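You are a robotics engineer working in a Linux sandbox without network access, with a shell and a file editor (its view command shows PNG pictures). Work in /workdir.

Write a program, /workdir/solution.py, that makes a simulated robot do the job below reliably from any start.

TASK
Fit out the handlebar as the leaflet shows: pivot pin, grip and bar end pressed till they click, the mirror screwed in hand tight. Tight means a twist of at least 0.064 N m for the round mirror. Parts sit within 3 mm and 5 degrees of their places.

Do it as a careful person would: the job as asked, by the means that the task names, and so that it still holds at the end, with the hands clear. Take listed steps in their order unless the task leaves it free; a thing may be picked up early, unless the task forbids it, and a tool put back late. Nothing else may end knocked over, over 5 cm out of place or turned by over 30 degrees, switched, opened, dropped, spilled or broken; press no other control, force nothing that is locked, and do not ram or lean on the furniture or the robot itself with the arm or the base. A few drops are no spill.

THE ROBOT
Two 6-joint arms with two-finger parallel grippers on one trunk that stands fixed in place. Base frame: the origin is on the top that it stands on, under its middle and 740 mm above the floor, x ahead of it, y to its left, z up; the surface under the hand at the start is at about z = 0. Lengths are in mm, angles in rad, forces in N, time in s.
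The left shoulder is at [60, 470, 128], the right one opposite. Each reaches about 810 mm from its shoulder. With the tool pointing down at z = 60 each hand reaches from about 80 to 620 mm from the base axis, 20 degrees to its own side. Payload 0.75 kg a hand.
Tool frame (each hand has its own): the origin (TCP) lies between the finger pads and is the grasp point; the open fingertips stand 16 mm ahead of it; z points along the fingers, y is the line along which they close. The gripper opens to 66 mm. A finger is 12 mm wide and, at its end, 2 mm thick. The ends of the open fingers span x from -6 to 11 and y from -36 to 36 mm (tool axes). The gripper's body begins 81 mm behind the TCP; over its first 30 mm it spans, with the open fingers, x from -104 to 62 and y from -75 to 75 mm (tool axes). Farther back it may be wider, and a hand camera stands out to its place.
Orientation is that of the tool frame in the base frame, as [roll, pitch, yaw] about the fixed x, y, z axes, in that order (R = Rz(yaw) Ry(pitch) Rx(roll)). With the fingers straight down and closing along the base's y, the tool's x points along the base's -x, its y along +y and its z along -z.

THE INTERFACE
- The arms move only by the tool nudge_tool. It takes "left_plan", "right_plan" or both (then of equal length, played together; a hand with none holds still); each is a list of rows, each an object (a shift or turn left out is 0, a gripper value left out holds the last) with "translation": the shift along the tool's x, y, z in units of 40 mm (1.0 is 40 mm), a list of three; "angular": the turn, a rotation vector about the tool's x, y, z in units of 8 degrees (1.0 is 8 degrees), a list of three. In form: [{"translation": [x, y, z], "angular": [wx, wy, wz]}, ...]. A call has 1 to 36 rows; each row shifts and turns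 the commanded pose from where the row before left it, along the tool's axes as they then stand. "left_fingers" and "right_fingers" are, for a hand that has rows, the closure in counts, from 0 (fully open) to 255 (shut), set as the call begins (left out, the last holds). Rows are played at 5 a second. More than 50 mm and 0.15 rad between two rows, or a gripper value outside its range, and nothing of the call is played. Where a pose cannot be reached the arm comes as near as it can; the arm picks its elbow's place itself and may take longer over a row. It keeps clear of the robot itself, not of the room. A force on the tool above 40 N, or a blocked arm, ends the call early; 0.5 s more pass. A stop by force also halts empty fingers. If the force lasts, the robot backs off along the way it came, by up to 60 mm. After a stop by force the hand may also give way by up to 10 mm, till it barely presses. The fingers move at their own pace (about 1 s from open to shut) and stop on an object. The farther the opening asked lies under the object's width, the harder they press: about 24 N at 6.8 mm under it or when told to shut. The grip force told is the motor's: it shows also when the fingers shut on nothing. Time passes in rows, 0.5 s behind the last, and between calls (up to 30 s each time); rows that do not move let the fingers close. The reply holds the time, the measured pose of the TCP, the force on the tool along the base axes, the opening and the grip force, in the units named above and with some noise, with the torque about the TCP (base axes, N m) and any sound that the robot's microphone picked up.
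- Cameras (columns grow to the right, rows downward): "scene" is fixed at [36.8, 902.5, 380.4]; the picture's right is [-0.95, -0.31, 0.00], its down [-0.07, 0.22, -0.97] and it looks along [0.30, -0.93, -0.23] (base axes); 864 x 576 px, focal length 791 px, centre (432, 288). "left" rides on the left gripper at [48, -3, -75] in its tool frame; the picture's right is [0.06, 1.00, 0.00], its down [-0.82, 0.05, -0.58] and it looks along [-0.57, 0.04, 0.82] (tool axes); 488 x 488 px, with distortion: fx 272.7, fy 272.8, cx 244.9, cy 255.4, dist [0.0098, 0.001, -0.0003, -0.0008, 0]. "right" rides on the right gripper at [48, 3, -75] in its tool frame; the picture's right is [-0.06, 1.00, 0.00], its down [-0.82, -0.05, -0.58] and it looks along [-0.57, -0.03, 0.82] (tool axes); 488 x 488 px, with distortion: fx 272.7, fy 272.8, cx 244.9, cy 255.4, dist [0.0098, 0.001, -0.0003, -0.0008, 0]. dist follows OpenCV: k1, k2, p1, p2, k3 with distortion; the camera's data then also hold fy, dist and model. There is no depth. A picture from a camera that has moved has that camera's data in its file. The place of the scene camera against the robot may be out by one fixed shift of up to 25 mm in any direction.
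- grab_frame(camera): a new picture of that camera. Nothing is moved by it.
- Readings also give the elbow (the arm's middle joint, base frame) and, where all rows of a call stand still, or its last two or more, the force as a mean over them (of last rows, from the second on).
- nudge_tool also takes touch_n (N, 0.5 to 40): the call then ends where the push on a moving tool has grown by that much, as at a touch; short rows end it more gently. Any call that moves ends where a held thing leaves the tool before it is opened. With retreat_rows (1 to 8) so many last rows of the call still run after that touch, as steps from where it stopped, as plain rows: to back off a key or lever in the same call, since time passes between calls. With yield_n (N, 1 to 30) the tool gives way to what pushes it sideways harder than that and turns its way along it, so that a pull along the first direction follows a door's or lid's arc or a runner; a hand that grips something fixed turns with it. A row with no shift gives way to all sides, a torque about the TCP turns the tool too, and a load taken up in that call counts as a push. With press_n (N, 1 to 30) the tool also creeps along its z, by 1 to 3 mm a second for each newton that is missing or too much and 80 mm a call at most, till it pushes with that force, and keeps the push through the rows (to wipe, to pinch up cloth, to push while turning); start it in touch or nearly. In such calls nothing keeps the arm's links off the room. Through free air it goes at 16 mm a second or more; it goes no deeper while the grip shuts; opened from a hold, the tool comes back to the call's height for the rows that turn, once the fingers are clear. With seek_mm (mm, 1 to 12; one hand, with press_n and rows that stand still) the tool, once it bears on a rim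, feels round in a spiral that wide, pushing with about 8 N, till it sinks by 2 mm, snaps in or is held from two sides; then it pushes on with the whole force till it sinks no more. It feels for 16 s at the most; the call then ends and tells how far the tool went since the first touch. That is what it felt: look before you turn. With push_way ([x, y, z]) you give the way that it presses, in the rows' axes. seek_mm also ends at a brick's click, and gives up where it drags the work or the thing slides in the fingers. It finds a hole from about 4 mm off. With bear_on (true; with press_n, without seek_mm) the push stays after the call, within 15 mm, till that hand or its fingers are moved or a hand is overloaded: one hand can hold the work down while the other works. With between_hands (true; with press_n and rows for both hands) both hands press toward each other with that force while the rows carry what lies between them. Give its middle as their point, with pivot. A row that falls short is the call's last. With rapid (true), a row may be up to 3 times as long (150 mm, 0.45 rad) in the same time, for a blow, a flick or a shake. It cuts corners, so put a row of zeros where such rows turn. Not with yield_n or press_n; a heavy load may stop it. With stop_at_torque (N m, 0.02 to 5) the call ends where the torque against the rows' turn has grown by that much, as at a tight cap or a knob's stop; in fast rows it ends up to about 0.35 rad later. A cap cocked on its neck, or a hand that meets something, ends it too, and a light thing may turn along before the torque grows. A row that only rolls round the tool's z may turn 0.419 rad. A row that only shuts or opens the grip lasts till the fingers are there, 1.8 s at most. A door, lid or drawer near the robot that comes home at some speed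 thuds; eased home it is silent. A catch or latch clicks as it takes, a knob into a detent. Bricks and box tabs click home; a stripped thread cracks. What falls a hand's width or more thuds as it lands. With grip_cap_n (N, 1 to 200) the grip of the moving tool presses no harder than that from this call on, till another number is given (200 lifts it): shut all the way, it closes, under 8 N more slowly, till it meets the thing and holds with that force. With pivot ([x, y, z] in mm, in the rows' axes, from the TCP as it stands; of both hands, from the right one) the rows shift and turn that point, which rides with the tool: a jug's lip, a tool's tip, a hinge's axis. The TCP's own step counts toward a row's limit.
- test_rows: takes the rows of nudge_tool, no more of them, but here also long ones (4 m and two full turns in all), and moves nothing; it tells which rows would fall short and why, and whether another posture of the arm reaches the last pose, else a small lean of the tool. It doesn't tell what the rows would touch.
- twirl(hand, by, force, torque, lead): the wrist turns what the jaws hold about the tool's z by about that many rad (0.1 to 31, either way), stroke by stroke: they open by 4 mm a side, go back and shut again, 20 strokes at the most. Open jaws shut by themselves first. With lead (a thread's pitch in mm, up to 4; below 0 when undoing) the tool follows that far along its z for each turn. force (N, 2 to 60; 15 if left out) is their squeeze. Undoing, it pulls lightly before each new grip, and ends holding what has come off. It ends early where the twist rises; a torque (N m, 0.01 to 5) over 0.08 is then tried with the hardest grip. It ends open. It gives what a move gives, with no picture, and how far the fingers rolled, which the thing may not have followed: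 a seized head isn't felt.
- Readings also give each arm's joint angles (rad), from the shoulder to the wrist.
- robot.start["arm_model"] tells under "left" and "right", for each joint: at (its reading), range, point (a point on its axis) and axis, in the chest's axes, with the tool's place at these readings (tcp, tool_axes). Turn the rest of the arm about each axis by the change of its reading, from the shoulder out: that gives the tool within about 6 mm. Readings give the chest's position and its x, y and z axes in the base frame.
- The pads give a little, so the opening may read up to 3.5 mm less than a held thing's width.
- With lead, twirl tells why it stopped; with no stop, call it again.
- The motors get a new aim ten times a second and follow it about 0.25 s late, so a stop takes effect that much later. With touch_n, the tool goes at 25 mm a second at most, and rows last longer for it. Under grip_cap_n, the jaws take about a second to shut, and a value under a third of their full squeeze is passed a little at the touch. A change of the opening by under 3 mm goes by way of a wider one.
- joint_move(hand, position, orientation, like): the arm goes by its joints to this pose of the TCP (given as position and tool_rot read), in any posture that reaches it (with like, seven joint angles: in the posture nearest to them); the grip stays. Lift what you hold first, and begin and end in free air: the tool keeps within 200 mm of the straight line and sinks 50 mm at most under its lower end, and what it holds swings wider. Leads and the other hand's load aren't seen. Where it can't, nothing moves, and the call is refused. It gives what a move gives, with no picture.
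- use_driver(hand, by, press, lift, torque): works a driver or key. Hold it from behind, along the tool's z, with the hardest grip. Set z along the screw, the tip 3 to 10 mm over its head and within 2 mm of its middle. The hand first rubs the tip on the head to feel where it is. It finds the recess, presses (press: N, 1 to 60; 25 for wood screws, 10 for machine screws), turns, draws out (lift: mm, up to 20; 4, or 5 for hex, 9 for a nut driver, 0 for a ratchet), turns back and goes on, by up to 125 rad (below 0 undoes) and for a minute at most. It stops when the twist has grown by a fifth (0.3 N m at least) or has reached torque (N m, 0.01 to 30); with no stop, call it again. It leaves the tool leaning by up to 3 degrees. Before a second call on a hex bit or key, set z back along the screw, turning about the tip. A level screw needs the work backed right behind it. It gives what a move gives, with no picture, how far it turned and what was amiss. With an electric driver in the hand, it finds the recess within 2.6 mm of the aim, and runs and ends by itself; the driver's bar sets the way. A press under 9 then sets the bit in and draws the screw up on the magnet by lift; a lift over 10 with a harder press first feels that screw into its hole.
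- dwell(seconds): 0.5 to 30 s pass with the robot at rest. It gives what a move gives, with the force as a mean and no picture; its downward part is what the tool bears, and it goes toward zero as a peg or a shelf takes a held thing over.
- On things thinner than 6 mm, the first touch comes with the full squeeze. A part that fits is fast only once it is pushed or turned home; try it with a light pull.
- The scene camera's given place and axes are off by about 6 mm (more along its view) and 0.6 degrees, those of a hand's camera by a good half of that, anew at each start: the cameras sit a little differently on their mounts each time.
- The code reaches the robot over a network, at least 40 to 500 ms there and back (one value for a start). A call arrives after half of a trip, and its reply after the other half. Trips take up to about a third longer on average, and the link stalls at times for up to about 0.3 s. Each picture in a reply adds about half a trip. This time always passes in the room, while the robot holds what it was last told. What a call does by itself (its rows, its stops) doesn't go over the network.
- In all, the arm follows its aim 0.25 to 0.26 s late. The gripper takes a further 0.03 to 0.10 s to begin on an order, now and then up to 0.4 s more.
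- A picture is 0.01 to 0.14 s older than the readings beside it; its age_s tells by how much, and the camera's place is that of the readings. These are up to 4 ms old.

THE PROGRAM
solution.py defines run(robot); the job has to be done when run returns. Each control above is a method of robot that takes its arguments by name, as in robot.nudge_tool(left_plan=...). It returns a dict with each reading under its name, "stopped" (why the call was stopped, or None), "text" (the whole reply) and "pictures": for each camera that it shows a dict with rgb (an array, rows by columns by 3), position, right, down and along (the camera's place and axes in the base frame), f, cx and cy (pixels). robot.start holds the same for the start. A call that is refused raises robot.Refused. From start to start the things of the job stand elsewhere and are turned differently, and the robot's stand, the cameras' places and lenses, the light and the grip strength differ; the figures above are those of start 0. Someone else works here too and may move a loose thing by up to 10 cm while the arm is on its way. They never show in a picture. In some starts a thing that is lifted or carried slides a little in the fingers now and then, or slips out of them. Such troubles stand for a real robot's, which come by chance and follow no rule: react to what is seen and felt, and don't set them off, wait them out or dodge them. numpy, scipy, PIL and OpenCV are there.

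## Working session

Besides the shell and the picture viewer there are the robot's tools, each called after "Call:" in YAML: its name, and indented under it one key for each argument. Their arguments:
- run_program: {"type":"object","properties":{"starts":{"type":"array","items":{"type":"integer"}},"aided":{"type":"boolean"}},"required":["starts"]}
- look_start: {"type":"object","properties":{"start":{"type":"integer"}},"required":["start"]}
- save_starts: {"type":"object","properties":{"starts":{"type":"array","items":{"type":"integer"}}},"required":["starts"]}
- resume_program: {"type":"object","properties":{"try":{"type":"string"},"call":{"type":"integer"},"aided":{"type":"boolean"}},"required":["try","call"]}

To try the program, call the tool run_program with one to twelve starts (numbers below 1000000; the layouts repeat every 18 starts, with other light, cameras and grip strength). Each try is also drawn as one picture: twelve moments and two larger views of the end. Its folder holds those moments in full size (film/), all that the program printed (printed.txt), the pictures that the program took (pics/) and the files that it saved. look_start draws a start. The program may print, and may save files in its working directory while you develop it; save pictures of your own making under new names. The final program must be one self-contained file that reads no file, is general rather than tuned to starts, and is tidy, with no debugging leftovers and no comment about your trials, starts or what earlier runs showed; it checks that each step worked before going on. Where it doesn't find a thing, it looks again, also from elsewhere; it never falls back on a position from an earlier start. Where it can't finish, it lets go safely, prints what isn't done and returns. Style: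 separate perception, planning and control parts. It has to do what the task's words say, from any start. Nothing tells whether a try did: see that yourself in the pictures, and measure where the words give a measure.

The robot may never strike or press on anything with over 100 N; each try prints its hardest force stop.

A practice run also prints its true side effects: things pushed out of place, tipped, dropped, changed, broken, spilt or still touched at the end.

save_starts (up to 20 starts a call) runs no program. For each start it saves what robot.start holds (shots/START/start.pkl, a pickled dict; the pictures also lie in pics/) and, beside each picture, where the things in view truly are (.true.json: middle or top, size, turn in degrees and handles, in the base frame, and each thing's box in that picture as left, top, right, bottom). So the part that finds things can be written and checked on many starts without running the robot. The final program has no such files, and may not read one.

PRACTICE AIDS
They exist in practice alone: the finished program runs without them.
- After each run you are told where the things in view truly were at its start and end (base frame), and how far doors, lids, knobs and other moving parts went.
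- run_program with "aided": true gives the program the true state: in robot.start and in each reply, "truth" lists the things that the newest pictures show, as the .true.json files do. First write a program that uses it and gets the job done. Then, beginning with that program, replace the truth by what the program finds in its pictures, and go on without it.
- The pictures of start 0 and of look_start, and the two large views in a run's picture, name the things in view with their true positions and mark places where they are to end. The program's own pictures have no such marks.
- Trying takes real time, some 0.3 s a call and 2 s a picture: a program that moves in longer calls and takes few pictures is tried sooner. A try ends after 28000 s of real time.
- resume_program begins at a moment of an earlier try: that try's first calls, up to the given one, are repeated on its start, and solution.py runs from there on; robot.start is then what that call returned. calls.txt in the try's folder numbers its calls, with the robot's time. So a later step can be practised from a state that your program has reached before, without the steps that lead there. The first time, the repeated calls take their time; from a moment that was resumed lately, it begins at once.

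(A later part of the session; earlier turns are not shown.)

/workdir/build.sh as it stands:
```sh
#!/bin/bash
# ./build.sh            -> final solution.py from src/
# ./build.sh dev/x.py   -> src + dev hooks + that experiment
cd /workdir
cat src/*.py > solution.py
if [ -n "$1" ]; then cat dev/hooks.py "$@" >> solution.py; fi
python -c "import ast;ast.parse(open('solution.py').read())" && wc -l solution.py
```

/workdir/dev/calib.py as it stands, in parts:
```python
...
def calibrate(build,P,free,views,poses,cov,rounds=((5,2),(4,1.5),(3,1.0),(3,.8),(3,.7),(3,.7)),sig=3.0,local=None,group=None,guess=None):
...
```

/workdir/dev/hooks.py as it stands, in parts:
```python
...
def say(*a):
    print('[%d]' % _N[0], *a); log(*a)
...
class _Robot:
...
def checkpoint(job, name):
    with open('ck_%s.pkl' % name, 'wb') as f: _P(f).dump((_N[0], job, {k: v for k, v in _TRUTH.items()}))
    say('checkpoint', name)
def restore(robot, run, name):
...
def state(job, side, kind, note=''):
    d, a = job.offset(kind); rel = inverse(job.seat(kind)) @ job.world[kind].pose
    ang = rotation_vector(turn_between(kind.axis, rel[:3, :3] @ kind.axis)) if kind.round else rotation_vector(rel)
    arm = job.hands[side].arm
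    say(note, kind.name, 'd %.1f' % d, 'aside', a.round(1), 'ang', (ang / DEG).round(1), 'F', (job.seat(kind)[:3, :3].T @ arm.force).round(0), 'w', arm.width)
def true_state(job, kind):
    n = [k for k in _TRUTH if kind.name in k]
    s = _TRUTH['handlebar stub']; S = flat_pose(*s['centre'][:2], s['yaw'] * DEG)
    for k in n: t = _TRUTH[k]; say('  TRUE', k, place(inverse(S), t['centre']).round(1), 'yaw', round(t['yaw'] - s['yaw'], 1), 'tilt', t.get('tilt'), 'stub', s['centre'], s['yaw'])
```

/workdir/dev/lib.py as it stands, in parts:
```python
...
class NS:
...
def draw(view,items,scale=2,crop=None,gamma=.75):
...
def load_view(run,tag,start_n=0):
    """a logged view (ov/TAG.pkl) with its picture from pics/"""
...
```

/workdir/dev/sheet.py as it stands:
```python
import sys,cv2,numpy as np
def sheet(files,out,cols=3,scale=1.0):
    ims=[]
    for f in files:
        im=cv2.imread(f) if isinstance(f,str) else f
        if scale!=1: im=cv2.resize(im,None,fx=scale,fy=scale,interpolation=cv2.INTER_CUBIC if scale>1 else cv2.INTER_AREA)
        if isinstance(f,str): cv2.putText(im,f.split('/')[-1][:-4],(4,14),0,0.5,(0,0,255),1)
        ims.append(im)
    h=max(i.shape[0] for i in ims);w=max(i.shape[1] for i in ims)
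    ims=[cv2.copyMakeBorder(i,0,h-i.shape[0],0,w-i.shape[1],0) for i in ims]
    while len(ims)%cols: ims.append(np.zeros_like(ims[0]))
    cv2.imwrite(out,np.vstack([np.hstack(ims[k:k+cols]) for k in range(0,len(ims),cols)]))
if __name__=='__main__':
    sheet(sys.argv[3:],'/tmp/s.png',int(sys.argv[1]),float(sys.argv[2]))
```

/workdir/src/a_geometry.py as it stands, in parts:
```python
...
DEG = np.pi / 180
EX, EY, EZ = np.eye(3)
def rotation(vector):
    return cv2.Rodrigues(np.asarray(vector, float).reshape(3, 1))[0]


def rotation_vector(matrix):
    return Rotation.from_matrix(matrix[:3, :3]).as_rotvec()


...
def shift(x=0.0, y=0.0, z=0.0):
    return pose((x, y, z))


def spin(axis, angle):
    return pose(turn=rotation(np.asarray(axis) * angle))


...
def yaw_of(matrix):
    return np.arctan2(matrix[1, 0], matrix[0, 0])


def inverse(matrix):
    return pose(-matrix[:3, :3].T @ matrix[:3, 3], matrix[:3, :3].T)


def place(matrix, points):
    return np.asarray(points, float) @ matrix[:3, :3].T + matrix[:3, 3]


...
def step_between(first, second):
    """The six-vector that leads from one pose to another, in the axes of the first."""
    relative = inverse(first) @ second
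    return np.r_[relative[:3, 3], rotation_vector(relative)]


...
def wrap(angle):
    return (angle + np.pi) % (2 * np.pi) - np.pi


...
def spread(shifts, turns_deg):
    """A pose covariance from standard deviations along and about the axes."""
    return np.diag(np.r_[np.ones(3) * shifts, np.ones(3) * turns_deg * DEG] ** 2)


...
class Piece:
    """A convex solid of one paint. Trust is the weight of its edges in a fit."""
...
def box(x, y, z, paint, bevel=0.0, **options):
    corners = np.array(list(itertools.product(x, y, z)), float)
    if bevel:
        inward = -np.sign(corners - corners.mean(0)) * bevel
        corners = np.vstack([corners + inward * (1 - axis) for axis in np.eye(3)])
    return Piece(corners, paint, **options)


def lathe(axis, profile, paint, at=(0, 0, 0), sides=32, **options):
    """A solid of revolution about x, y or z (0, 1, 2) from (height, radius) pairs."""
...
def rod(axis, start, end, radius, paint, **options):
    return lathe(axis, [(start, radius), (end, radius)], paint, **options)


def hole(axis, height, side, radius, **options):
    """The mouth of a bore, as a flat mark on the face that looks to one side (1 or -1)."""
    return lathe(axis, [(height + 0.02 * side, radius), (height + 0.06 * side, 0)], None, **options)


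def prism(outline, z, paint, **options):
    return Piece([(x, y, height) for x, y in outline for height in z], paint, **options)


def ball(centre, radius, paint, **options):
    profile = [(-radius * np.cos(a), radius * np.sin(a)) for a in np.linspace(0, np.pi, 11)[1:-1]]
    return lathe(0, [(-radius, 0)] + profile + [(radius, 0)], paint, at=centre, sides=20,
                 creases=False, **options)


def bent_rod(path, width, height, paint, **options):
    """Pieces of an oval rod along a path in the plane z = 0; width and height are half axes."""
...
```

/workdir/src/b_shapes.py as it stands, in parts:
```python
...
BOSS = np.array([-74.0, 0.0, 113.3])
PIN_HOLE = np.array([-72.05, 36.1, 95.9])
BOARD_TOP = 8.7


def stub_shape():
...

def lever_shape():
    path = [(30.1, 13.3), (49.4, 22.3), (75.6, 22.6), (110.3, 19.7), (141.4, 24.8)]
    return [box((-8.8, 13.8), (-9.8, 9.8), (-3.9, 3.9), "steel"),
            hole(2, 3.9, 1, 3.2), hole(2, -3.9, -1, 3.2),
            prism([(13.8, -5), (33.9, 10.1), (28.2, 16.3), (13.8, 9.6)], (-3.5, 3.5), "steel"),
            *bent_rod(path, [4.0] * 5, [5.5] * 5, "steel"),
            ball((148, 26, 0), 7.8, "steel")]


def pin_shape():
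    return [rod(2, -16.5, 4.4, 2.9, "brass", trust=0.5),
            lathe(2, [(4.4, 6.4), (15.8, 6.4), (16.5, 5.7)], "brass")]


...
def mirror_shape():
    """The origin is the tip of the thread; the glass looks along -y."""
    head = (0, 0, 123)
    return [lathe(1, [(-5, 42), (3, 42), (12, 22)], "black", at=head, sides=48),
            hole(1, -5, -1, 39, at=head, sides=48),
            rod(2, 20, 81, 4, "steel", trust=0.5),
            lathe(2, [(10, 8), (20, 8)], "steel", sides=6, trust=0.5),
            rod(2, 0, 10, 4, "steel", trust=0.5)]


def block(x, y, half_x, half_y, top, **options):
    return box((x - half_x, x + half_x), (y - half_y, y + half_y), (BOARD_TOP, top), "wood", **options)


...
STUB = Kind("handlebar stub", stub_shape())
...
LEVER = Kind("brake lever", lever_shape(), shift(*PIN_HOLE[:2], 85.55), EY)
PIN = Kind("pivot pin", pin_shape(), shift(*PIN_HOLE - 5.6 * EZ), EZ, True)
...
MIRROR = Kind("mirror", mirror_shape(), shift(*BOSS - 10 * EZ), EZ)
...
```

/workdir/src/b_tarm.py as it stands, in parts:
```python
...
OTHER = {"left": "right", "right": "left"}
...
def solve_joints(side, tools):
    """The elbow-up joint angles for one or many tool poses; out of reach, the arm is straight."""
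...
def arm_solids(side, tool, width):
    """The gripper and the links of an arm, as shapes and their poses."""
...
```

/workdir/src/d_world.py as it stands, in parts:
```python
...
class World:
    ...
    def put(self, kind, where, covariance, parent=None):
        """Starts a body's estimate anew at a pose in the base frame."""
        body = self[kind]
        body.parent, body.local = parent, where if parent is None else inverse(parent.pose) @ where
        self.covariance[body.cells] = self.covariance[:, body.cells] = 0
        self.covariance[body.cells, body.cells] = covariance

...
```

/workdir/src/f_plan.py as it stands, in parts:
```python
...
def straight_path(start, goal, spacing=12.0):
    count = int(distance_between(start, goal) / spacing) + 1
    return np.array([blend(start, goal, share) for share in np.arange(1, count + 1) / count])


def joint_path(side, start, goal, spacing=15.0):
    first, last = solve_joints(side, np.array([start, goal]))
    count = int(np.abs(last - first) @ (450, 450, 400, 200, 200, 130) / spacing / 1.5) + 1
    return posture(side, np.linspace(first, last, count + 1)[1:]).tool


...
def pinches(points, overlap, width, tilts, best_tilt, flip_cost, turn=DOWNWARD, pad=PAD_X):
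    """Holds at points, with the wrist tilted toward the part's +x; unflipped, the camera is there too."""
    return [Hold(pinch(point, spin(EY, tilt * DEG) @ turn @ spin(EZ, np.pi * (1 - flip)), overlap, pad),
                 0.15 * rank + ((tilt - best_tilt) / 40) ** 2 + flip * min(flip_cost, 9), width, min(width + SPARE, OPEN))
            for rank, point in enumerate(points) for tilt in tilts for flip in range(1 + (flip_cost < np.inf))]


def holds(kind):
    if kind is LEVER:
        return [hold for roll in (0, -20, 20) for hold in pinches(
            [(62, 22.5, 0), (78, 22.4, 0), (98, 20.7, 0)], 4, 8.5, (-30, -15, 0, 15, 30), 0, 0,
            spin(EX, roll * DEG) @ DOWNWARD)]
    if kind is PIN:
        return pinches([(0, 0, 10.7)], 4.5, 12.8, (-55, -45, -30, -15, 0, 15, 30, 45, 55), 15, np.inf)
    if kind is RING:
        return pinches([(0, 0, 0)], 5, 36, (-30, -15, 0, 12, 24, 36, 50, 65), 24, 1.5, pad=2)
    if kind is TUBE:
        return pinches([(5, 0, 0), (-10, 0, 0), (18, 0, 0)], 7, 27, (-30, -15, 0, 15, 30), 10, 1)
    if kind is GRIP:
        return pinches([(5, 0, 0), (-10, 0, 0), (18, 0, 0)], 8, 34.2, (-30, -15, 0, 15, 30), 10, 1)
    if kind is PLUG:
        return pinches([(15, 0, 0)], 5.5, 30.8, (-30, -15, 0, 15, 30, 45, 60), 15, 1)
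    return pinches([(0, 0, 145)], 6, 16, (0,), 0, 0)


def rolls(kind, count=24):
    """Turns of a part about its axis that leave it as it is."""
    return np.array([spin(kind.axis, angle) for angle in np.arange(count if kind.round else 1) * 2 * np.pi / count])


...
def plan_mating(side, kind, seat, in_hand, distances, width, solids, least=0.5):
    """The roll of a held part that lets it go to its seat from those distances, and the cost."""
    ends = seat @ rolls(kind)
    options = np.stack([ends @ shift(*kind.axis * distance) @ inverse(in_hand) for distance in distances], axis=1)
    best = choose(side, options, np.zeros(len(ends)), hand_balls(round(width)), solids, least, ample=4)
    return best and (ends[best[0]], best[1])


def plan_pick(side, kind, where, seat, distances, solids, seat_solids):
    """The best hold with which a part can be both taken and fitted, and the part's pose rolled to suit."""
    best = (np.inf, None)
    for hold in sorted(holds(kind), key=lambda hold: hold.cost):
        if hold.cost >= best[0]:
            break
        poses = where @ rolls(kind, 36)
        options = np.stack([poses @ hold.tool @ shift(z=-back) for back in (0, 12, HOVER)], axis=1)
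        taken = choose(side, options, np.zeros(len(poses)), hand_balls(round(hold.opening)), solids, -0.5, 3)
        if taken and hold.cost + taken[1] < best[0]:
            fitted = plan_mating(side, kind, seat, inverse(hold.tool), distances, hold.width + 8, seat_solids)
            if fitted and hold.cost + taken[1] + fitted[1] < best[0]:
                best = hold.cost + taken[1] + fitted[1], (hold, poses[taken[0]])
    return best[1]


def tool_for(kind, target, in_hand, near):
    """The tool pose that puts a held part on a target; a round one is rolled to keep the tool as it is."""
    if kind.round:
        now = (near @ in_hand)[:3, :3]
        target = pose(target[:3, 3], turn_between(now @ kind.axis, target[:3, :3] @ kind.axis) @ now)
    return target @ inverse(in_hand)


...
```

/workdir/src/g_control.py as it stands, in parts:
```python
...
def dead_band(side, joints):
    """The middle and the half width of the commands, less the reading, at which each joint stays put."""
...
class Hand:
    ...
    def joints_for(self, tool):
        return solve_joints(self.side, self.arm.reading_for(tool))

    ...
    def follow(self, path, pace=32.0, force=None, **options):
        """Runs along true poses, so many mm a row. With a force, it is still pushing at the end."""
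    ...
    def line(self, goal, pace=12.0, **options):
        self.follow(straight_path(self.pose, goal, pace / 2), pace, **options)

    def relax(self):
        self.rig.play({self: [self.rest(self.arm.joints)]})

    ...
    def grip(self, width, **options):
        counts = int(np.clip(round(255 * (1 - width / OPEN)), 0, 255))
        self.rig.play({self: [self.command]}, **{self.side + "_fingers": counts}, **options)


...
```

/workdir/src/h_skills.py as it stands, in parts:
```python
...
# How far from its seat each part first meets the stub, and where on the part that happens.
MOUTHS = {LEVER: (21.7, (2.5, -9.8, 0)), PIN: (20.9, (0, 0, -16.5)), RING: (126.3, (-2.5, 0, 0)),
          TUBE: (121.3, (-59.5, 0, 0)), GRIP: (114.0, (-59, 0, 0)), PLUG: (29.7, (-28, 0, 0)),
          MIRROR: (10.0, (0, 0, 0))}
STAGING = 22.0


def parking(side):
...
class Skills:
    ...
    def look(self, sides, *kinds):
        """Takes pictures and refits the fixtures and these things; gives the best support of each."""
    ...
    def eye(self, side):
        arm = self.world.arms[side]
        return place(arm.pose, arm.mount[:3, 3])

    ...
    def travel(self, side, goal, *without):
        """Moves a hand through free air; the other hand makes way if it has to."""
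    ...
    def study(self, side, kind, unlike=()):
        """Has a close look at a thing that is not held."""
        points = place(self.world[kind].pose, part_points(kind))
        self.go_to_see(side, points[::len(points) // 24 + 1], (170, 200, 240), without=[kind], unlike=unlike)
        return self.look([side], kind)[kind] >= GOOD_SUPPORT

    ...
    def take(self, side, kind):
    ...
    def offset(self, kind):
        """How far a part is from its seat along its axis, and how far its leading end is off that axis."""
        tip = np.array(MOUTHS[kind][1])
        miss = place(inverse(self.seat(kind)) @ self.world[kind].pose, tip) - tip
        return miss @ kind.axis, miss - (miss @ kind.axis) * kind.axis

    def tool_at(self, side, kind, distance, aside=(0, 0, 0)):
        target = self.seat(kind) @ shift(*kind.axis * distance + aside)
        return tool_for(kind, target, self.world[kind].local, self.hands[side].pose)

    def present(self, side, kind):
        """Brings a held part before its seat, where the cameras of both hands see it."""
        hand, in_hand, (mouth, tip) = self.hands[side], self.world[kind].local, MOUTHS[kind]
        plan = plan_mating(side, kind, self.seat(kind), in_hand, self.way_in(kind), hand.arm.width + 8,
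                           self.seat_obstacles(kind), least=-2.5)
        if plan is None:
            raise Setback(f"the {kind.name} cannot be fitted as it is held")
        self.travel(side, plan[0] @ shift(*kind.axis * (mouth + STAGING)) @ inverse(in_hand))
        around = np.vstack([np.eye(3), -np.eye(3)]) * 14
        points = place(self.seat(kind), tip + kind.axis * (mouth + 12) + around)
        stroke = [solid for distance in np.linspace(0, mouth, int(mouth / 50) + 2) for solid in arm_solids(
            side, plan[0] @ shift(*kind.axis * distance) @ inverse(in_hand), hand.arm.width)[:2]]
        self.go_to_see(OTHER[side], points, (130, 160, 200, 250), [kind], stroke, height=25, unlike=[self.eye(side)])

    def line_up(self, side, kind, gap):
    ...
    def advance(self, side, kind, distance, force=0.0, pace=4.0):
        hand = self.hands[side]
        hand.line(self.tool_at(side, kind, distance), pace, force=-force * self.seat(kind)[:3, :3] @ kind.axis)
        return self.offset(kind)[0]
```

```bash
cd /workdir && sed -n '/^def calibrate/,/return P,poses/p' dev/calib.py > dev/calfn.py && cat > /tmp/t1.py <<'EOF'
exec(open('/workdir/dev/lib.py').read()); exec(open('/workdir/dev/calfn.py').read())
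V=[load_view('018_start10',t) for t in ('394_l','397_l','400_l','403_l','406_l')]
def mirror(P):
    p=NS(P); head=(0,0,p.zc)
    return [lathe(1,[(p.y0,p.r0),(p.y1,p.r1),(p.y2,p.r2),(p.y3,p.r3)],'black',at=head,sides=48),hole(1,p.y0,-1,p.g,at=head,sides=48),
      rod(2,p.n1,p.zc-p.r1,p.sr,'steel',trust=.5),Piece([(p.nr*np.sin(a),p.nr*np.cos(a),z) for a in np.arange(6)*np.pi/3 for z in (p.n0,p.n1)],'steel',trust=.5)]
P=dict(zc=123,y0=-8,r0=41.5,y1=0,r1=42,y2=6,r2=33,y3=11,r3=14,g=39.5,n0=11,n1=23,nr=8,sr=4)
for v in V:
    v.covers.append(([block(0,85.3,13.4,13.4,22.2)],v.bodies['lever board']))
poses=[v.bodies['mirror'] for v in V]
for it in range(2):
  P,poses=calibrate(mirror,P,[k for k in P if k not in ('n0',)],V,poses,spread([.5,.5,.4],[.2,.2,.5]),guess=[v.bodies['mirror'] for v in V])
for v,p in zip(V,poses): print(step_between(v.bodies['mirror'],p))
ims=[]
for i,(v,m) in enumerate(zip(V,poses)):
    if i<3: ims.append(draw(v,[(mirror(P),m)],2,(220,place(m,(0,0,115)))))
    else: ims.append(draw(v,[(mirror(P),m)],4,(110,place(m,(0,0,20)))))
cv2.imwrite('/tmp/s.png',np.hstack(ims[:4]))
# lever
V=[load_view('012_start10',t) for t in ('038_l','041_l','054_l','054_r','113_r','126_l','126_r')]
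def lever(P):
    p=NS(P); path=[(p.x0,p.y0),(p.x1,p.y1),(p.x2,p.y2),(p.x3,p.y3),(p.x4,p.y4)]
    return [box((p.hx0,p.hx1),(p.hy0,p.hy1),(-p.t,p.t),'steel'),*[hole(2,s*p.t,s,p.hr) for s in(-1,1)],
      prism([(p.hx1,p.na),(p.nx1,p.ny1),(p.nx2,p.ny2),(p.hx1,p.nb)],(-p.nt,p.nt),'steel'),
      *bent_rod(path,[p.w0,p.w1,p.w2,p.w3,p.w4],[p.h0,p.h1,p.h2,p.h3,p.h4],'steel'),ball((p.bx,p.by,0),p.br,'steel')]
L=dict(hx0=-8.8,hx1=13.8,hy0=-9.8,hy1=9.8,t=3.9,hr=3.2,na=-5,nb=9.6,nx1=33.9,ny1=10.1,nx2=28.2,ny2=16.3,nt=3.5,bx=148,by=26,br=7.8)
for i,(x,y) in enumerate([(30.1, 13.3), (49.4, 22.3), (75.6, 22.6), (110.3, 19.7), (141.4, 24.8)]): L.update({'x%d'%i:x,'y%d'%i:y,'w%d'%i:4.,'h%d'%i:5.5})
for v in V: v.covers+=[(STUB.shape,v.bodies['handlebar stub'])]+arm_solids(OTHER[v.side],*v.arms[OTHER[v.side]][:2])
poses=[v.bodies['brake lever'] for v in V]; g=list(poses)
for it in range(2):
  L,poses=calibrate(lever,L,[k for k in L if k not in('x0','x4')],V,poses,spread([1,1,1],[2,1,2]),guess=g,sig=1.5)
for v,p in zip(V,poses): s=step_between(v.bodies['brake lever'],p); print(s[:3],s[3:]/DEG)
im=draw(V[0],[(lever(L),poses[0])],4,(130,place(poses[0],(15,5,0)))); im2=draw(V[1],[(lever(L),poses[1])],2,(260,place(poses[1],(65,5,0))))
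top=cv2.imread('/tmp/s.png'); bot=np.zeros((520,top.shape[1],3),'uint8'); bot[:,:1040]=np.hstack([im,im2]); cv2.imwrite('/tmp/s.png',np.vstack([top,bot]))
EOF
python /tmp/t1.py
```

```text
zc=122.87(0.21) y0=-8.47(0.17) r0=41.82(0.10) y1=-0.97(0.24) r1=41.68(0.15) y2=5.94(0.35) r2=32.48(0.66) y3=9.57(0.30) r3=17.55(1.43) g=39.31(0.10) n1=23.98(0.38) nr=8.11(0.13) sr=4.48(0.07)
support [0.86 0.73 0.8  0.82 0.92] rms 0.3767116012210701
zc=122.88(0.21) y0=-8.40(0.17) r0=41.85(0.10) y1=-0.91(0.27) r1=41.70(0.15) y2=5.86(0.38) r2=32.65(0.66) y3=9.42(0.29) r3=19.07(1.27) g=39.33(0.10) n1=24.00(0.38) nr=8.09(0.13) sr=4.48(0.07)
support [0.87 0.73 0.82 0.82 0.91] rms 0.3753240196990138
[ 0.19 -0.25  0.18  0.    0.   -0.  ]
[ 0.16  0.   -0.11  0.   -0.    0.  ]
[ 0.09 -0.15 -0.24 -0.    0.    0.  ]
[-0.07 -0.08 -0.13 -0.   -0.   -0.  ]
[ 0.06 -0.21  0.3   0.    0.    0.  ]
hx0=-8.89(0.17) hx1=13.69(0.14) hy0=-9.30(0.18) hy1=9.90(0.17) t=3.82(0.18) hr=3.11(0.12) na=-4.60(0.19) nb=9.98(0.19) nx1=33.30(0.19) ny1=10.38(0.22) nx2=27.99(0.21) ny2=16.69(0.21) nt=3.52(0.12) bx=148.30(0.72) by=27.60(0.54) br=7.62(0.14) y0=13.97(0.21) w0=4.12(0.10) h0=5.98(0.39) x1=49.49(0.22) y1=23.74(0.24) w1=4.00(0.08) h1=6.98(0.32) x2=76.04(0.31) y2=23.76(0.30) w2=4.57(0.08) h2=5.65(0.32) x3=111.74(0.64) y3=21.53(0.41) w3=3.73(0.10) h3=6.00(0.40) y4=25.86(0.52) w4=4.41(0.14) h4=5.67(0.64)
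support [0.81 0.76 0.71 0.78 0.71 0.76 0.75] rms 0.5203341514720227
hx0=-8.81(0.16) hx1=13.73(0.13) hy0=-9.07(0.17) hy1=10.14(0.16) t=3.88(0.17) hr=3.25(0.10) na=-4.31(0.18) nb=10.30(0.18) nx1=33.28(0.18) ny1=10.82(0.21) nx2=27.97(0.22) ny2=17.08(0.20) nt=3.54(0.12) bx=148.24(0.70) by=28.87(0.54) br=7.74(0.13) y0=14.39(0.20) w0=4.17(0.10) h0=5.98(0.39) x1=49.41(0.22) y1=24.37(0.23) w1=3.97(0.08) h1=7.07(0.32) x2=75.80(0.29) y2=24.52(0.29) w2=4.62(0.08) h2=5.57(0.31) x3=113.19(0.67) y3=22.59(0.41) w3=3.73(0.09) h3=6.11(0.43) y4=27.27(0.51) w4=4.48(0.15) h4=5.83(0.64)
support [0.82 0.78 0.7  0.8  0.73 0.8  0.77] rms 0.4991029462575032
[ 0.02 -0.6   0.44] [-3.13  0.01 -1.16]
[-0.08 -0.55  0.22] [-1.67  0.24 -1.18]
[ 0.25 -0.96 -0.67] [-4.52 -0.92 -0.69]
[-0.48  0.04 -1.09] [ 1.68  0.45 -0.81]
[ 1.32 -1.66  0.25] [-0.72 -0.28 -0.18]
[ 0.11 -1.4  -0.11] [-1.3   0.04 -0.58]
[ 0.23 -1.24  0.69] [-1.74 -0.9  -1.44]
```

View /tmp/s.png

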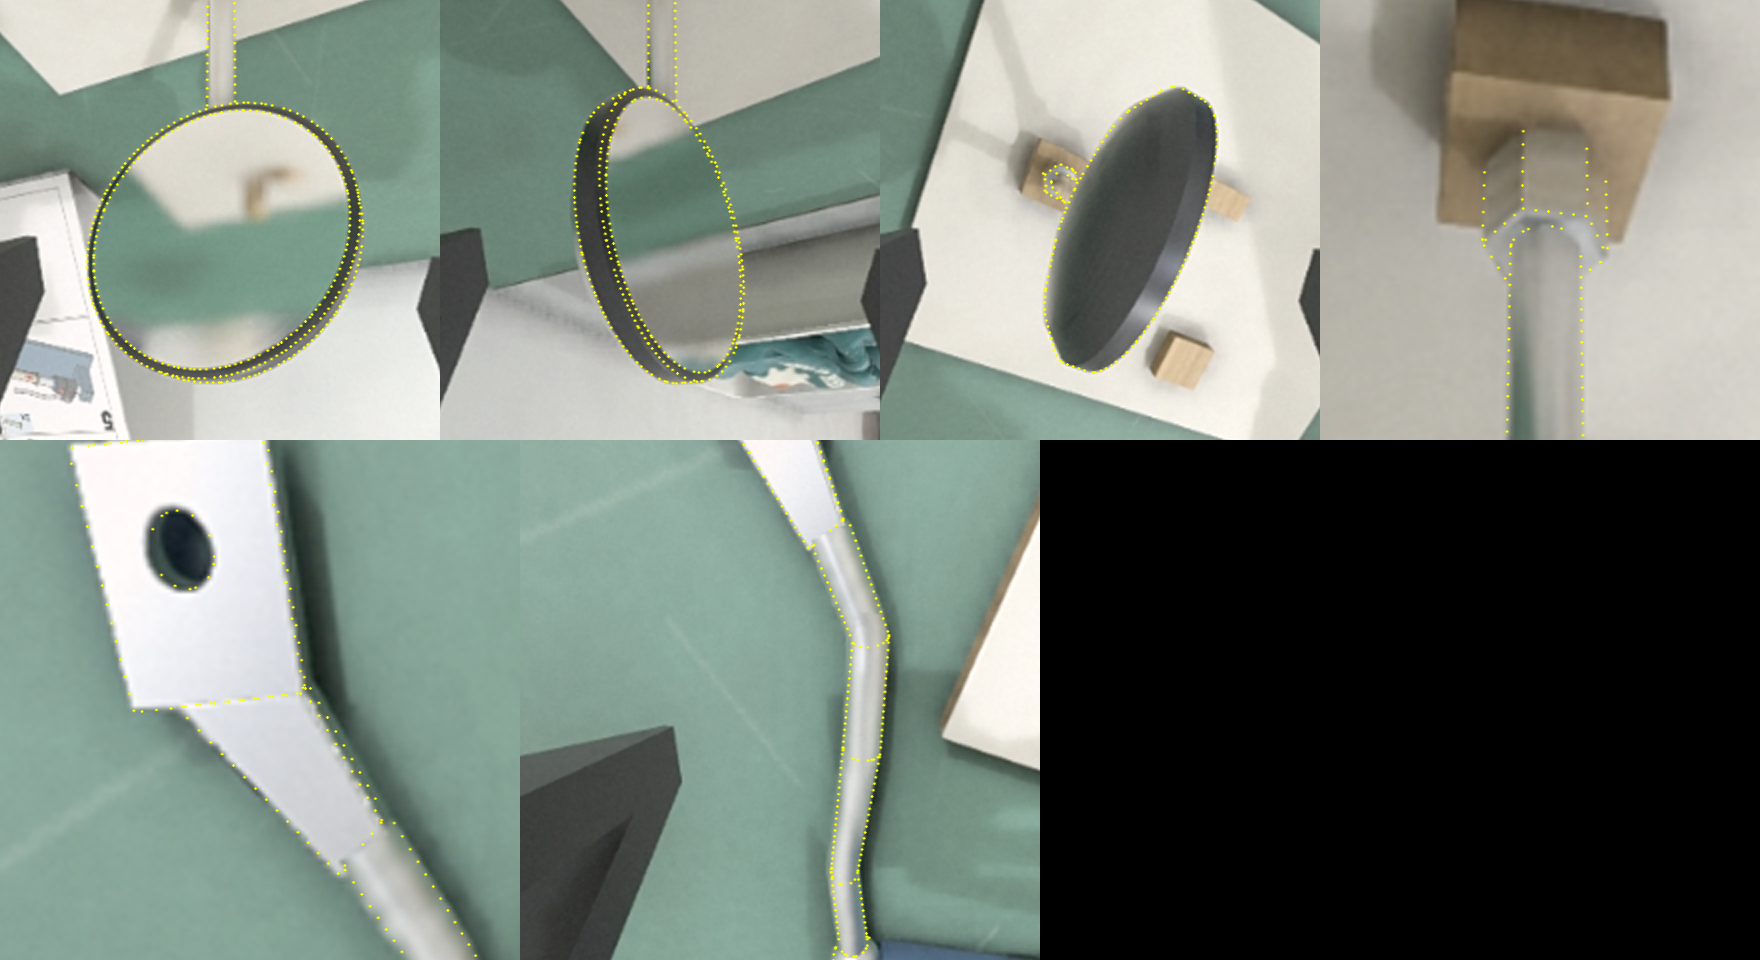

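```bash
cd /workdir && python - <<'EOF'
s=open('/tmp/t1.py').read()
head=s[:s.index("V=[load_view('018")]; body=s[s.index("# lever"):s.index("poses=[v.bodies['brake lever']")]
exec(head+body+'''
R=rotation(EZ*1.8*DEG)
for a,b in [('x%d'%i,'y%d'%i) for i in range(5)]+[('nx1','ny1'),('nx2','ny2')]: L[a],L[b]=(R@(L[a],L[b],0))[:2]
L.update(bx=147.4,by=30.6,hy0=-9.4,hy1=9.9)
poses=[v.bodies['brake lever']@spin(EZ,-1.8*DEG) for v in V]; g=list(poses)
for it in range(2):
  L,poses=calibrate(lever,L,[k for k in L if k not in('x0','x4','bx','by')],V,poses,spread([1,1,1],[2,1,2]),guess=g,sig=1.0)
print(L['x0'],L['x4'])
for v,p in zip(V,poses): s=step_between(v.bodies['brake lever'],p); print(s[:3],s[3:]/DEG)
''')
EOF
```

```text
hx0=-8.88(0.16) hx1=13.63(0.13) hy0=-9.06(0.17) hy1=10.13(0.15) t=3.86(0.17) hr=3.20(0.11) na=-4.30(0.18) nb=10.39(0.16) nx1=33.03(0.19) ny1=11.13(0.18) nx2=27.72(0.23) ny2=17.37(0.17) nt=3.55(0.12) br=7.56(0.13) y0=14.67(0.16) w0=4.10(0.10) h0=5.96(0.38) x1=48.96(0.21) y1=24.80(0.15) w1=4.00(0.08) h1=6.87(0.32) x2=75.33(0.31) y2=25.36(0.13) w2=4.57(0.08) h2=5.60(0.30) x3=111.19(0.52) y3=23.78(0.15) w3=3.72(0.09) h3=6.10(0.36) y4=28.83(0.19) w4=4.44(0.14) h4=5.65(0.40)
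support [0.84 0.77 0.71 0.8  0.74 0.77 0.78] rms 0.507969027567826
hx0=-8.86(0.17) hx1=13.67(0.15) hy0=-8.93(0.16) hy1=10.26(0.15) t=3.89(0.18) hr=3.27(0.10) na=-4.12(0.17) nb=10.54(0.16) nx1=33.01(0.21) ny1=11.17(0.18) nx2=27.80(0.24) ny2=17.48(0.17) nt=3.55(0.12) br=7.68(0.13) y0=14.72(0.16) w0=4.15(0.10) h0=6.04(0.40) x1=48.93(0.22) y1=24.91(0.14) w1=3.96(0.08) h1=7.05(0.31) x2=75.80(0.26) y2=25.38(0.13) w2=4.62(0.07) h2=5.59(0.30) x3=112.31(0.56) y3=23.85(0.15) w3=3.72(0.10) h3=6.25(0.35) y4=28.90(0.19) w4=4.43(0.14) h4=5.74(0.35)
support [0.83 0.79 0.71 0.8  0.73 0.8  0.78] rms 0.49682391343421245
29.667384371269417 140.55124081057687
[ 0.07 -0.72  0.34] [-3.34 -0.48 -1.72]
[ 0.04 -0.52  0.58] [-1.69  0.19 -1.87]
[ 0.32 -0.97 -0.61] [-4.52 -1.05 -1.34]
[-0.41 -0.05 -1.09] [ 1.67  0.56 -1.34]
[ 1.37 -1.69  0.23] [-0.74 -0.32 -0.8 ]
[ 0.16 -1.37  0.1 ] [-0.96  0.03 -1.24]
[ 0.26 -1.28  0.63] [-1.96 -0.74 -1.92]
```

```bash
cd /workdir && python - <<'EOF'
p='/workdir/src/b_shapes.py'; s=open(p).read()
old=s[s.index("def lever_shape"):s.index("def pin_shape")]
new='''def lever_shape():
    path = [(29.7, 14.7), (48.9, 24.9), (75.8, 25.4), (112.3, 23.9), (140.6, 28.9)]
    return [box((-8.9, 13.7), (-9.0, 10.2), (-3.9, 3.9), "steel"),
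            hole(2, 3.9, 1, 3.25), hole(2, -3.9, -1, 3.25),
            prism([(13.7, -4.1), (33, 11.2), (27.8, 17.5), (13.7, 10.4)], (-3.5, 3.5), "steel"),
            *bent_rod(path, [4.15, 4.1, 4.4, 3.9, 4.3], [6.0] * 5, "steel"),
            ball((147.4, 30.6, 0), 7.7, "steel")]


'''
s=s.replace(old,new)
old=s[s.index("    head = (0, 0, 123)"):s.index("def block(")]
new='''    head = (0, 0, MIRROR_HEAD)
    nut = [(8.1 * np.sin(angle), 8.1 * np.cos(angle)) for angle in np.arange(6) * np.pi / 3]
    return [lathe(1, [(-8.4, 41.8), (-0.9, 41.7), (5.9, 32.6), (9.4, 19), (11, 0)], "black", at=head, sides=48),
            hole(1, -8.4, -1, 39.3, at=head, sides=48),
            rod(2, 24, 82, 4.5, "steel", trust=0.7),
            prism(nut, (10, 24), "steel", trust=0.5),
            rod(2, 0, 10, 4, "steel", trust=0.5)]


'''
s=s.replace(old,new).replace("BOARD_TOP = 8.7\n","BOARD_TOP = 8.7\nMIRROR_HEAD = 122.9\n")
open(p,'w').write(s)
p='/workdir/src/f_plan.py'; s=open(p).read()
s=s.replace("[(62, 22.5, 0), (78, 22.4, 0), (98, 20.7, 0)]","[(62, 25.1, 0), (78, 25.3, 0), (98, 24.5, 0)]")
s=s.replace("    return pinches([(0, 0, 145)], 6, 16, (0,), 0, 0)","    return pinches([(0, 1.2, MIRROR_HEAD)], 10, 19.4, (0,), 0, 0, pad=0)")
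s=s.replace('''    """Turns of a part about its axis that leave it as it is."""
    return np.array([spin(kind.axis, angle) for angle in np.arange(count if kind.round else 1) * 2 * np.pi / count])''','''    """Turns of a part about its axis."""
    return np.array([spin(kind.axis, angle) for angle in np.arange(count) * 2 * np.pi / count])''').replace("def rolls(kind, count=24)","def rolls(kind, count)")
s=s.replace("ends = seat @ rolls(kind)","ends = seat @ rolls(kind, 1 if kind is LEVER else 24)").replace("where @ rolls(kind, 36)","where @ rolls(kind, 36 if kind.round else 1)")
s=s.replace('''a round one is rolled to keep the tool as it is."""
    if kind.round:''','''a free roll is set to keep the tool as it is."""
    if kind is not LEVER:''')
open(p,'w').write(s)
p='/workdir/src/h_skills.py'; s=open(p).read()
s=s.replace("LEVER: (21.7, (2.5, -9.8, 0)), PIN: (20.9,","LEVER: (20.9, (2.5, -9, 0)), PIN: (22.1,")
s=s.replace('''        self.travel(side, plan[0] @ shift(*kind.axis * (mouth + STAGING)) @ inverse(in_hand))
''','''        goal = plan[0] @ shift(*kind.axis * (mouth + STAGING)) @ inverse(in_hand)
        self.travel(side, goal @ spin(EZ, (kind is MIRROR) * (-WRIST_SWING - hand.joints_for(goal)[5])))
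''').replace("STAGING = 22.0\n","STAGING = 22.0\nWRIST_SWING = 2.75\n")
s=s.replace('''        stroke = [solid for distance in np.linspace(0, mouth, int(mouth / 50) + 2) for solid in arm_solids(
            side, plan[0] @ shift(*kind.axis * distance) @ inverse(in_hand), hand.arm.width)[:2]]
''','''        tools = [self.tool_at(side, kind, distance) for distance in np.linspace(0, mouth, int(mouth / 50) + 2)]
        if kind is MIRROR:
            tools = tools[0] @ rolls(kind, 8)
        stroke = [solid for tool in tools for solid in arm_solids(side, tool, hand.arm.width)[:2]]
''')
open(p,'w').write(s)
p='/workdir/dev/hooks.py'; s=open(p).read()
s=s.replace("if kind.round else rotation_vector(rel)","if kind is not LEVER else rotation_vector(rel)")
open(p,'w').write(s)
EOF
cat > dev/x6.py <<'EOF'
def run(robot):
    robot = _Robot(robot); job = restore(robot, '018_start10', 'mirror'); w = job.world
    side, kind = 'left', MIRROR; hand = job.hands[side]
    job.study(side, kind); job.take(side, kind); say('width', hand.arm.width, w[kind].local[:3, 3], w[kind].local[:3, 2])
    job.present(side, kind); job.line_up(side, kind, 8); job.line_up(side, kind, 2.5); state(job, side, kind); true_state(job, kind)
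    checkpoint(job, 'lined')
    for d, f in ((8, 0), (6, 0), (5, 3)):
        job.advance(side, kind, d, f); state(job, side, kind, 'to %d' % d)
    job.look(['left', 'right'], kind); state(job, side, kind, 'seen'); true_state(job, kind)
    checkpoint(job, 'down')
    for i in range(4):
        d = job.offset(kind)[0]; tool = job.tool_at(side, kind, d - .3)
        seat = job.seat(kind)
        path = [seat @ spin(EZ, -a) @ inverse(seat) @ tool for a in np.linspace(0, 1.35, 8)]
        hand.follow(path, pace=26, force=-3 * EZ)
        q = hand.arm.joints
        say('q6', q[5].round(2), 'e', (1e3 * (solve_joints(side, hand.command) - q - dead_band(side, q)[0])).round(1), 'torque', hand.arm.torque)
        job.look(['left', 'right'], kind); state(job, side, kind, 'seen'); true_state(job, kind)
    checkpoint(job, 'turned')
EOF
./build.sh dev/x6.py
```

```text
1726 solution.py
```

Call:
resume_program:
  try: "018_start10"
  call: 407
  aided: true

```text
start 10: the program ran to its end; ended at 881 s after 99 calls; force stops 0; side effects: bar mirror is still touched; picture: runs/019_start10/film.png
truly, at the start (base frame, mm): handlebar stub middle [328.0, -48.0, 57.0], turned -90.0 degrees; brake lever middle [141.0, 172.0, 6.0], turned -70.0 degrees; blue thrust ring middle [181.0, -341.0, 30.0], turned -35.0 degrees; throttle tube middle [271.0, -372.0, 31.0], turned -53.0 degrees; pivot pin middle [453.0, 64.0, 17.0], turned 176.0 degrees; hand grip middle [351.0, -343.0, 35.0], turned 118.0 degrees; red bar end middle [215.0, -437.0, 29.0], turned 110.0 degrees; round mirror middle [387.0, 296.0, 95.0], turned -89.0 degrees; lever board middle [301.0, 294.0, 17.0], turned -89.0 degrees; grip board middle [290.0, -365.0, 12.0], turned -70.0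 degrees; teal t-shirt middle [213.0, 732.0, 40.0], its own corners (two of the hem, then the upper outer ends) [[278.0, 752.0, 6.0], [266.0, 762.0, 6.0], [298.0, 727.0, 5.0], [249.0, 847.0, 44.0]], the middle of its top edge [165.0, 764.0, 80.0], 12% lying open; washing basket middle [343.0, 734.0, 43.0], turned -90.0 degrees; teal t-shirt middle [465.0, 742.0, 38.0], its own corners (two of the hem, then the upper outer ends) [[337.0, 791.0, 6.0], [407.0, 634.0, 6.0], [484.0, 661.0, 18.0], [428.0, 795.0, 5.0]], the middle of its top edge [508.0, 660.0, 8.0], 13% lying open
truly, at the end (base frame, mm): handlebar stub middle [259.0, -17.0, 57.0], turned -80.0 degrees; brake lever middle [305.0, -11.0, 82.0], turned -84.0 degrees; blue thrust ring middle [255.0, 6.0, 85.0], turned 10.0 degrees; throttle tube middle [266.0, -55.0, 85.0], turned -170.0 degrees; pivot pin middle [282.0, 60.0, 93.0], turned 93.0 degrees; hand grip middle [267.0, -60.0, 85.0], turned -171.0 degrees; red bar end middle [277.0, -116.0, 85.0], turned 20.0 degrees; round mirror middle [246.0, 55.0, 189.0], turned 144.0 degrees; lever board middle [301.0, 294.0, 17.0], turned -89.0 degrees; handlebar leaflet middle [601.0, -67.0, 133.0], turned -91.0 degrees; grip board middle [290.0, -365.0, 12.0], turned -70.0 degrees
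[420] width 19.1 [ -0.34  -1.2  129.25] [ 0.  0. -1.]
[484]  mirror d 13.9 aside [-0.5 -0.4  0. ] ang [-0.5  0.5  0. ] F [-2. -2. -2.] w 19.1
[484]   TRUE round mirror [-74.3  -1.1 198. ] yaw 173.0 tilt 1 stub [259.0, -17.0, 57.0] -80.0
[484] checkpoint lined
[485] to 8 mirror d 12.1 aside [-1.  -0.6  0. ] ang [-0.1 -0.1  0. ] F [12.  3.  5.] w 19.1
[486] to 6 mirror d 12.2 aside [-0.7 -0.8  0. ] ang [-0.1 -0.4  0. ] F [11.  3.  7.] w 19.1
[487] to 5 mirror d 12.2 aside [ 0.2 -0.5  0. ] ang [ 0.1 -0.6  0. ] F [-1. -0. 14.] w 19.1
[490] seen mirror d 11.9 aside [ 0.1 -0.3  0. ] ang [ 0.1 -0.6  0. ] F [-1. -1. 14.] w 19.1
[490]   TRUE round mirror [-75.3  -0.9 195. ] yaw 173.0 tilt 1 stub [259.0, -17.0, 57.0] -80.0
[490] checkpoint down
[491] q6 -1.4 e [  0.6 -31.1  24.2   3.7 -13.    3.9] torque [0.17 0.09 0.03]
[494] seen mirror d 9.5 aside [-0.8 -2.3  0. ] ang [-0.5  0.3  0. ] F [10.  2.  3.] w 19.1
[494]   TRUE round mirror [-75.3  -0.9 194. ] yaw 95.0 tilt 1 stub [259.0, -17.0, 57.0] -80.0
[495] q6 -0.04 e [  0.3 -23.6  15.9   0.2 -13.3   8.4] torque [0.23 0.1  0.06]
[498] seen mirror d 6.6 aside [-2.5 -0.2  0. ] ang [-0.   0.3  0. ] F [5. 1. 1.] w 19.1
[498]   TRUE round mirror [-75.   1. 191.] yaw 18.0 tilt 1 stub [259.0, -17.0, 57.0] -80.0
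[499] q6 1.31 e [ 0.2 13.4 10.1 -1.   0.6  5.6] torque [-0.53 -0.31  0.02]
[502] seen mirror d 6.0 aside [-0.2  0.4  0. ] ang [-0.1 -0.1  0. ] F [-8. -3. -4.] w 19.1
[502]   TRUE round mirror [-73.    0.7 189. ] yaw -59.0 tilt 0 stub [259.0, -17.0, 57.0] -80.0
[503] q6 2.65 e [-4.9 13.7 11.   4.8  0.8  4.4] torque [-0.17 -0.14 -0.03]
[506] seen mirror d 4.5 aside [0.8 0.2 0. ] ang [ 0.1 -0.2  0. ] F [-6. -1. -4.] w 19.1
[506]   TRUE round mirror [-73.2  -0.3 189. ] yaw 224.0 tilt 0 stub [259.0, -17.0, 57.0] -80.0
[506] checkpoint turned
```

```bash
cd /workdir && grep "mirror sup\|settle" runs/019_start10/log.txt | cut -c1-130 | awk 'NR<14 || NR>30'; cat > /tmp/t1.py <<'EOF'
exec(open('/workdir/dev/lib.py').read())
ims=[]
fs=sorted(glob.glob('/workdir/runs/019_start10/ov/*_r.pkl')); tags=[f[-9:-4] for f in fs]; print(tags)
for t in [tags[0]]+tags[-6:]:
    v=load_view('019_start10',t); m=v.bodies['mirror']; b=place(v.bodies['handlebar stub'],BOSS+(0,0,10))
    ims.append(draw(v,[(MIRROR.shape,m)],4,(110,b)))
ims.append(cv2.resize(cv2.imread('/workdir/runs/019_start10/ov/%s_l.jpg'%tags[-1][:3]),(440,440),interpolation=cv2.INTER_AREA))
cv2.imwrite('/tmp/s.png',np.vstack([np.hstack(ims[:4]),np.hstack(ims[4:])]))
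EOF
python /tmp/t1.py
```

```text
[410 37s]   see 410_l mirror sup 0.66 n 247 moved [ 0.  -0.1 -0.2] [0.1 0.1 0.2]
[413 42s]   see 413_l mirror sup 0.59 n 102 moved [-0.1  0.   0.2] [ 0.  -0.1 -0. ]
[417 46s]   settle left True 2 from [-1.2  1.  -1.4] [-0.1  0.1 -0. ] to [ 0.4  0.4 -0.8] [0.1 0.6 0. ] trim [ 0.  -1.1  1.1  0.6 
[418 47s]   settle left True 0 from [-0.   0.1 -0.3] [-0.   0.1  0. ] to [-0.   0.1 -0.3] [-0.   0.1  0. ] trim [ 0.  -1.1  1.1  0
[426 72s]   see 426_l mirror sup 0.68 n 153 moved [ 0.6  2.1 -0.2] [ 0.8 -0.3 -0.1]
[426 72s]   see 426_r mirror sup 0.79 n 143 moved [-4.4 -1.5 -1.4] [-0.4  2.2 -0.2]
[432 82s]   settle left False 5 from [ 1.3 -1.3 -1.3] [-0.1  0.1  0. ] to [ 2.5 -1.5 -2.4] [-0.5 -1.   0.2] trim [ 0.  -4.8  3.1  
[435 85s]   see 435_l mirror sup 0.66 n 153 moved [-0.5  0.1  0.2] [0.  0.2 0.1]
[435 86s]   see 435_r mirror sup 0.78 n 153 moved [ 0.3 -0.3 -0.7] [-0.1 -0.1 -0.1]
[441 94s]   settle left False 5 from [1.9 0.4 0.8] [ 0. -0. -0.] to [ 2.8 -0.3  1. ] [ 0.  -1.  -0.1] trim [ 0.  -8.9  5.1  0.8 -2
[444 99s]   see 444_l mirror sup 0.65 n 153 moved [-0.2  0.1  0.1] [0.  0.1 0.1]
[444 99s]   see 444_r mirror sup 0.76 n 155 moved [ 0.5 -0.2 -0.3] [-0.1 -0.2 -0. ]
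[450 108s]   settle left False 5 from [ 1.1 -0.6 -2.5] [ 0.   0.1 -0.1] to [ 2.4 -1.1 -2.9] [-0.6 -1.2  0.2] trim [  0.  -11.7   8
[494 180s]   see 494_r mirror sup 0.65 n 199 moved [ 0.1  0.2 -2.3] [0.3 0.2 0. ]
[498 190s]   see 498_l mirror sup 0.65 n 153 moved [-0.  0.  0.] [0. 0. 0.]
[498 190s]   see 498_r mirror sup 0.61 n 221 moved [ 0.5  0.2 -1.6] [ 0.2 -0.2 -0.1]
[502 203s]   see 502_l mirror sup 0.71 n 152 moved [ 0.  -0.  -0.1] [-0. -0.  0.]
[502 203s]   see 502_r mirror sup 0.64 n 129 moved [ 0.3 -0.1 -0.7] [-0. -0. -0.]
[506 215s]   see 506_l mirror sup 0.66 n 153 moved [-0.  0.  0.] [0. 0. 0.]
[506 215s]   see 506_r mirror sup 0.81 n 155 moved [ 0.5  0.1 -1.8] [-0.2 -0.1 -0.1]
['426_r', '435_r', '444_r', '453_r', '462_r', '471_r', '480_r', '484_r', '490_r', '494_r', '498_r', '502_r', '506_r']
```

View /tmp/s.png

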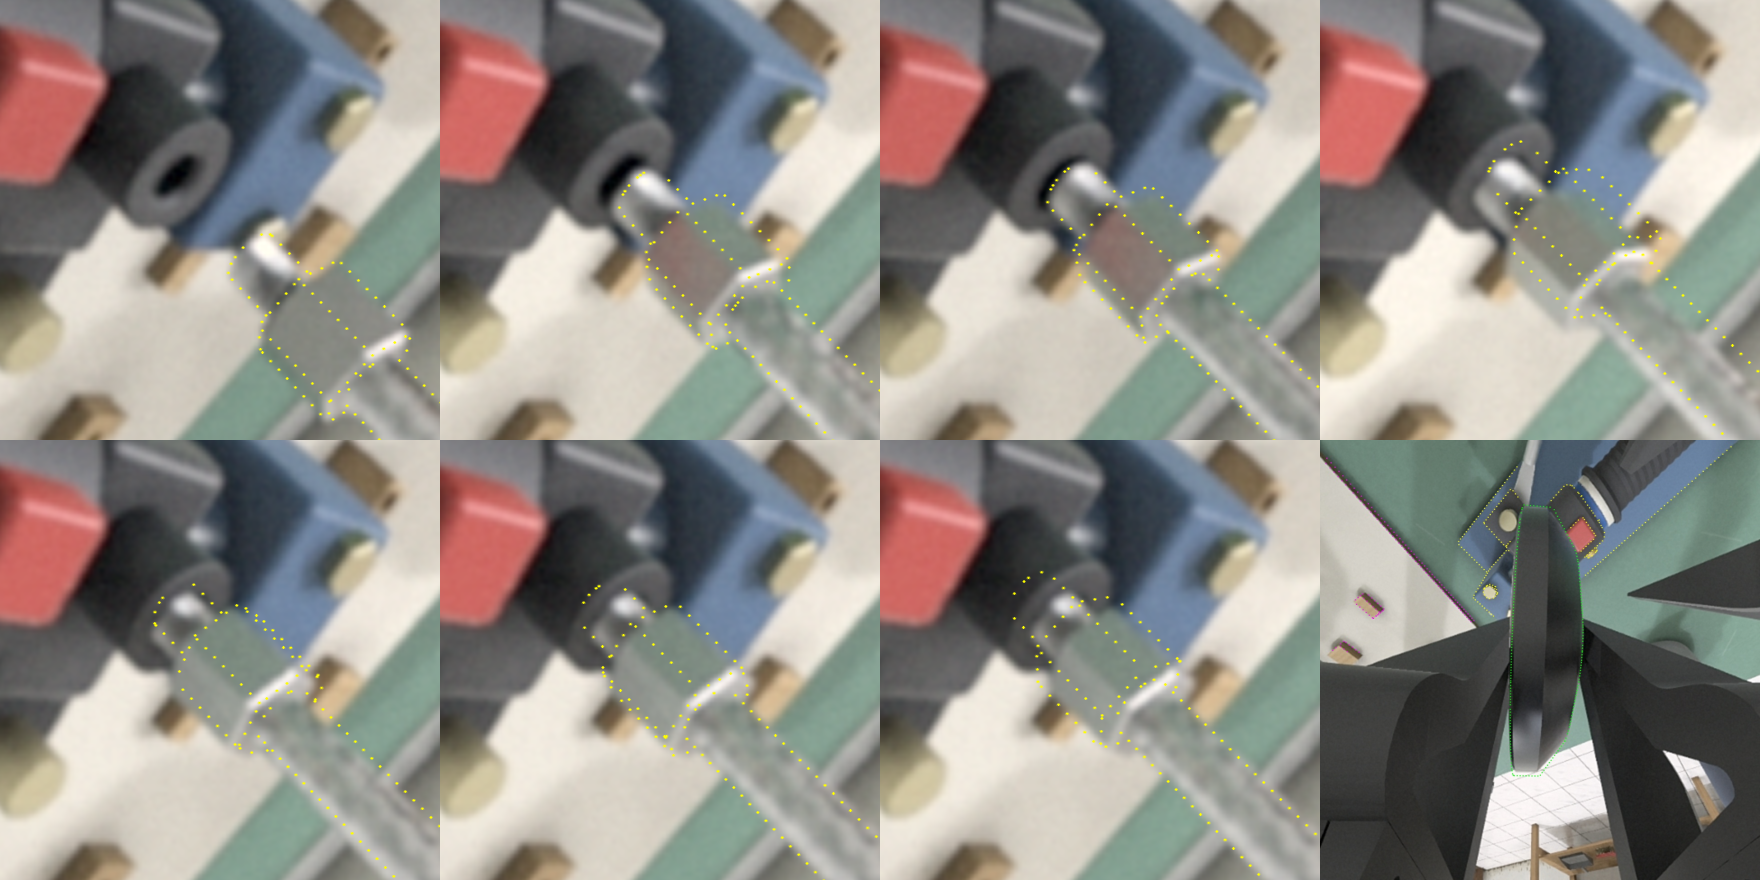

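```bash
cd /workdir
cat > dev/x7.py <<'EOF'
def run(robot):
    robot = _Robot(robot); job = restore(robot, '019_start10', 'turned'); w = job.world
    side, kind = 'left', MIRROR; hand = job.hands[side]; hand.trim[:] = 0
    seat = job.seat(kind); d = 3.5
    grips = [h.tool for h in holds(kind)]
    yaw = yaw_of(inverse(seat) @ w[kind].pose)
    hand.relax()
    for i in range(9):
        hand.grip(45)
        at = lambda yaw, g: seat @ shift(z=d) @ spin(EZ, yaw) @ g
        w.put(kind, at(yaw, np.eye(4)), spread([.3, .3, 1.5], [.5, .5, 5]), w[STUB])
        g = min(grips, key=lambda g: abs(hand.joints_for(at(yaw, g))[5] + 1.3))
        up = shift(z=62); a, b = up @ hand.pose, up @ at(yaw, g)
        hand.follow([*straight_path(hand.pose, a), *joint_path(side, a, b)], pace=28)
        job.look(['right'], kind); state(job, side, kind, 'free'); true_state(job, kind)
        yaw = yaw_of(inverse(seat) @ w[kind].pose); d = job.offset(kind)[0]
        hand.line(at(yaw, g)); hand.grip(0); say('w', hand.arm.width)
        for k in range(4):
            hand.follow([at(yaw - a, g) for a in np.linspace(0, np.pi / 4, 5)], pace=26); yaw -= np.pi / 4
            q = hand.arm.joints
            say('  q6 %.2f' % q[5], 'lag', (1e3 * wrap(hand.joints_for(at(yaw, g)) - q)).round(0), 'tz', hand.arm.torque[2], 'w', hand.arm.width)
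            if hand.arm.width > 22.5: break
        if hand.arm.width > 21: break
    job.look(['left', 'right'], kind); true_state(job, kind)
    hand.grip(45); hand.line(shift(z=62) @ hand.pose); job.look(['right']); true_state(job, kind)
EOF
./build.sh dev/x7.py
```

```text
1732 solution.py
```

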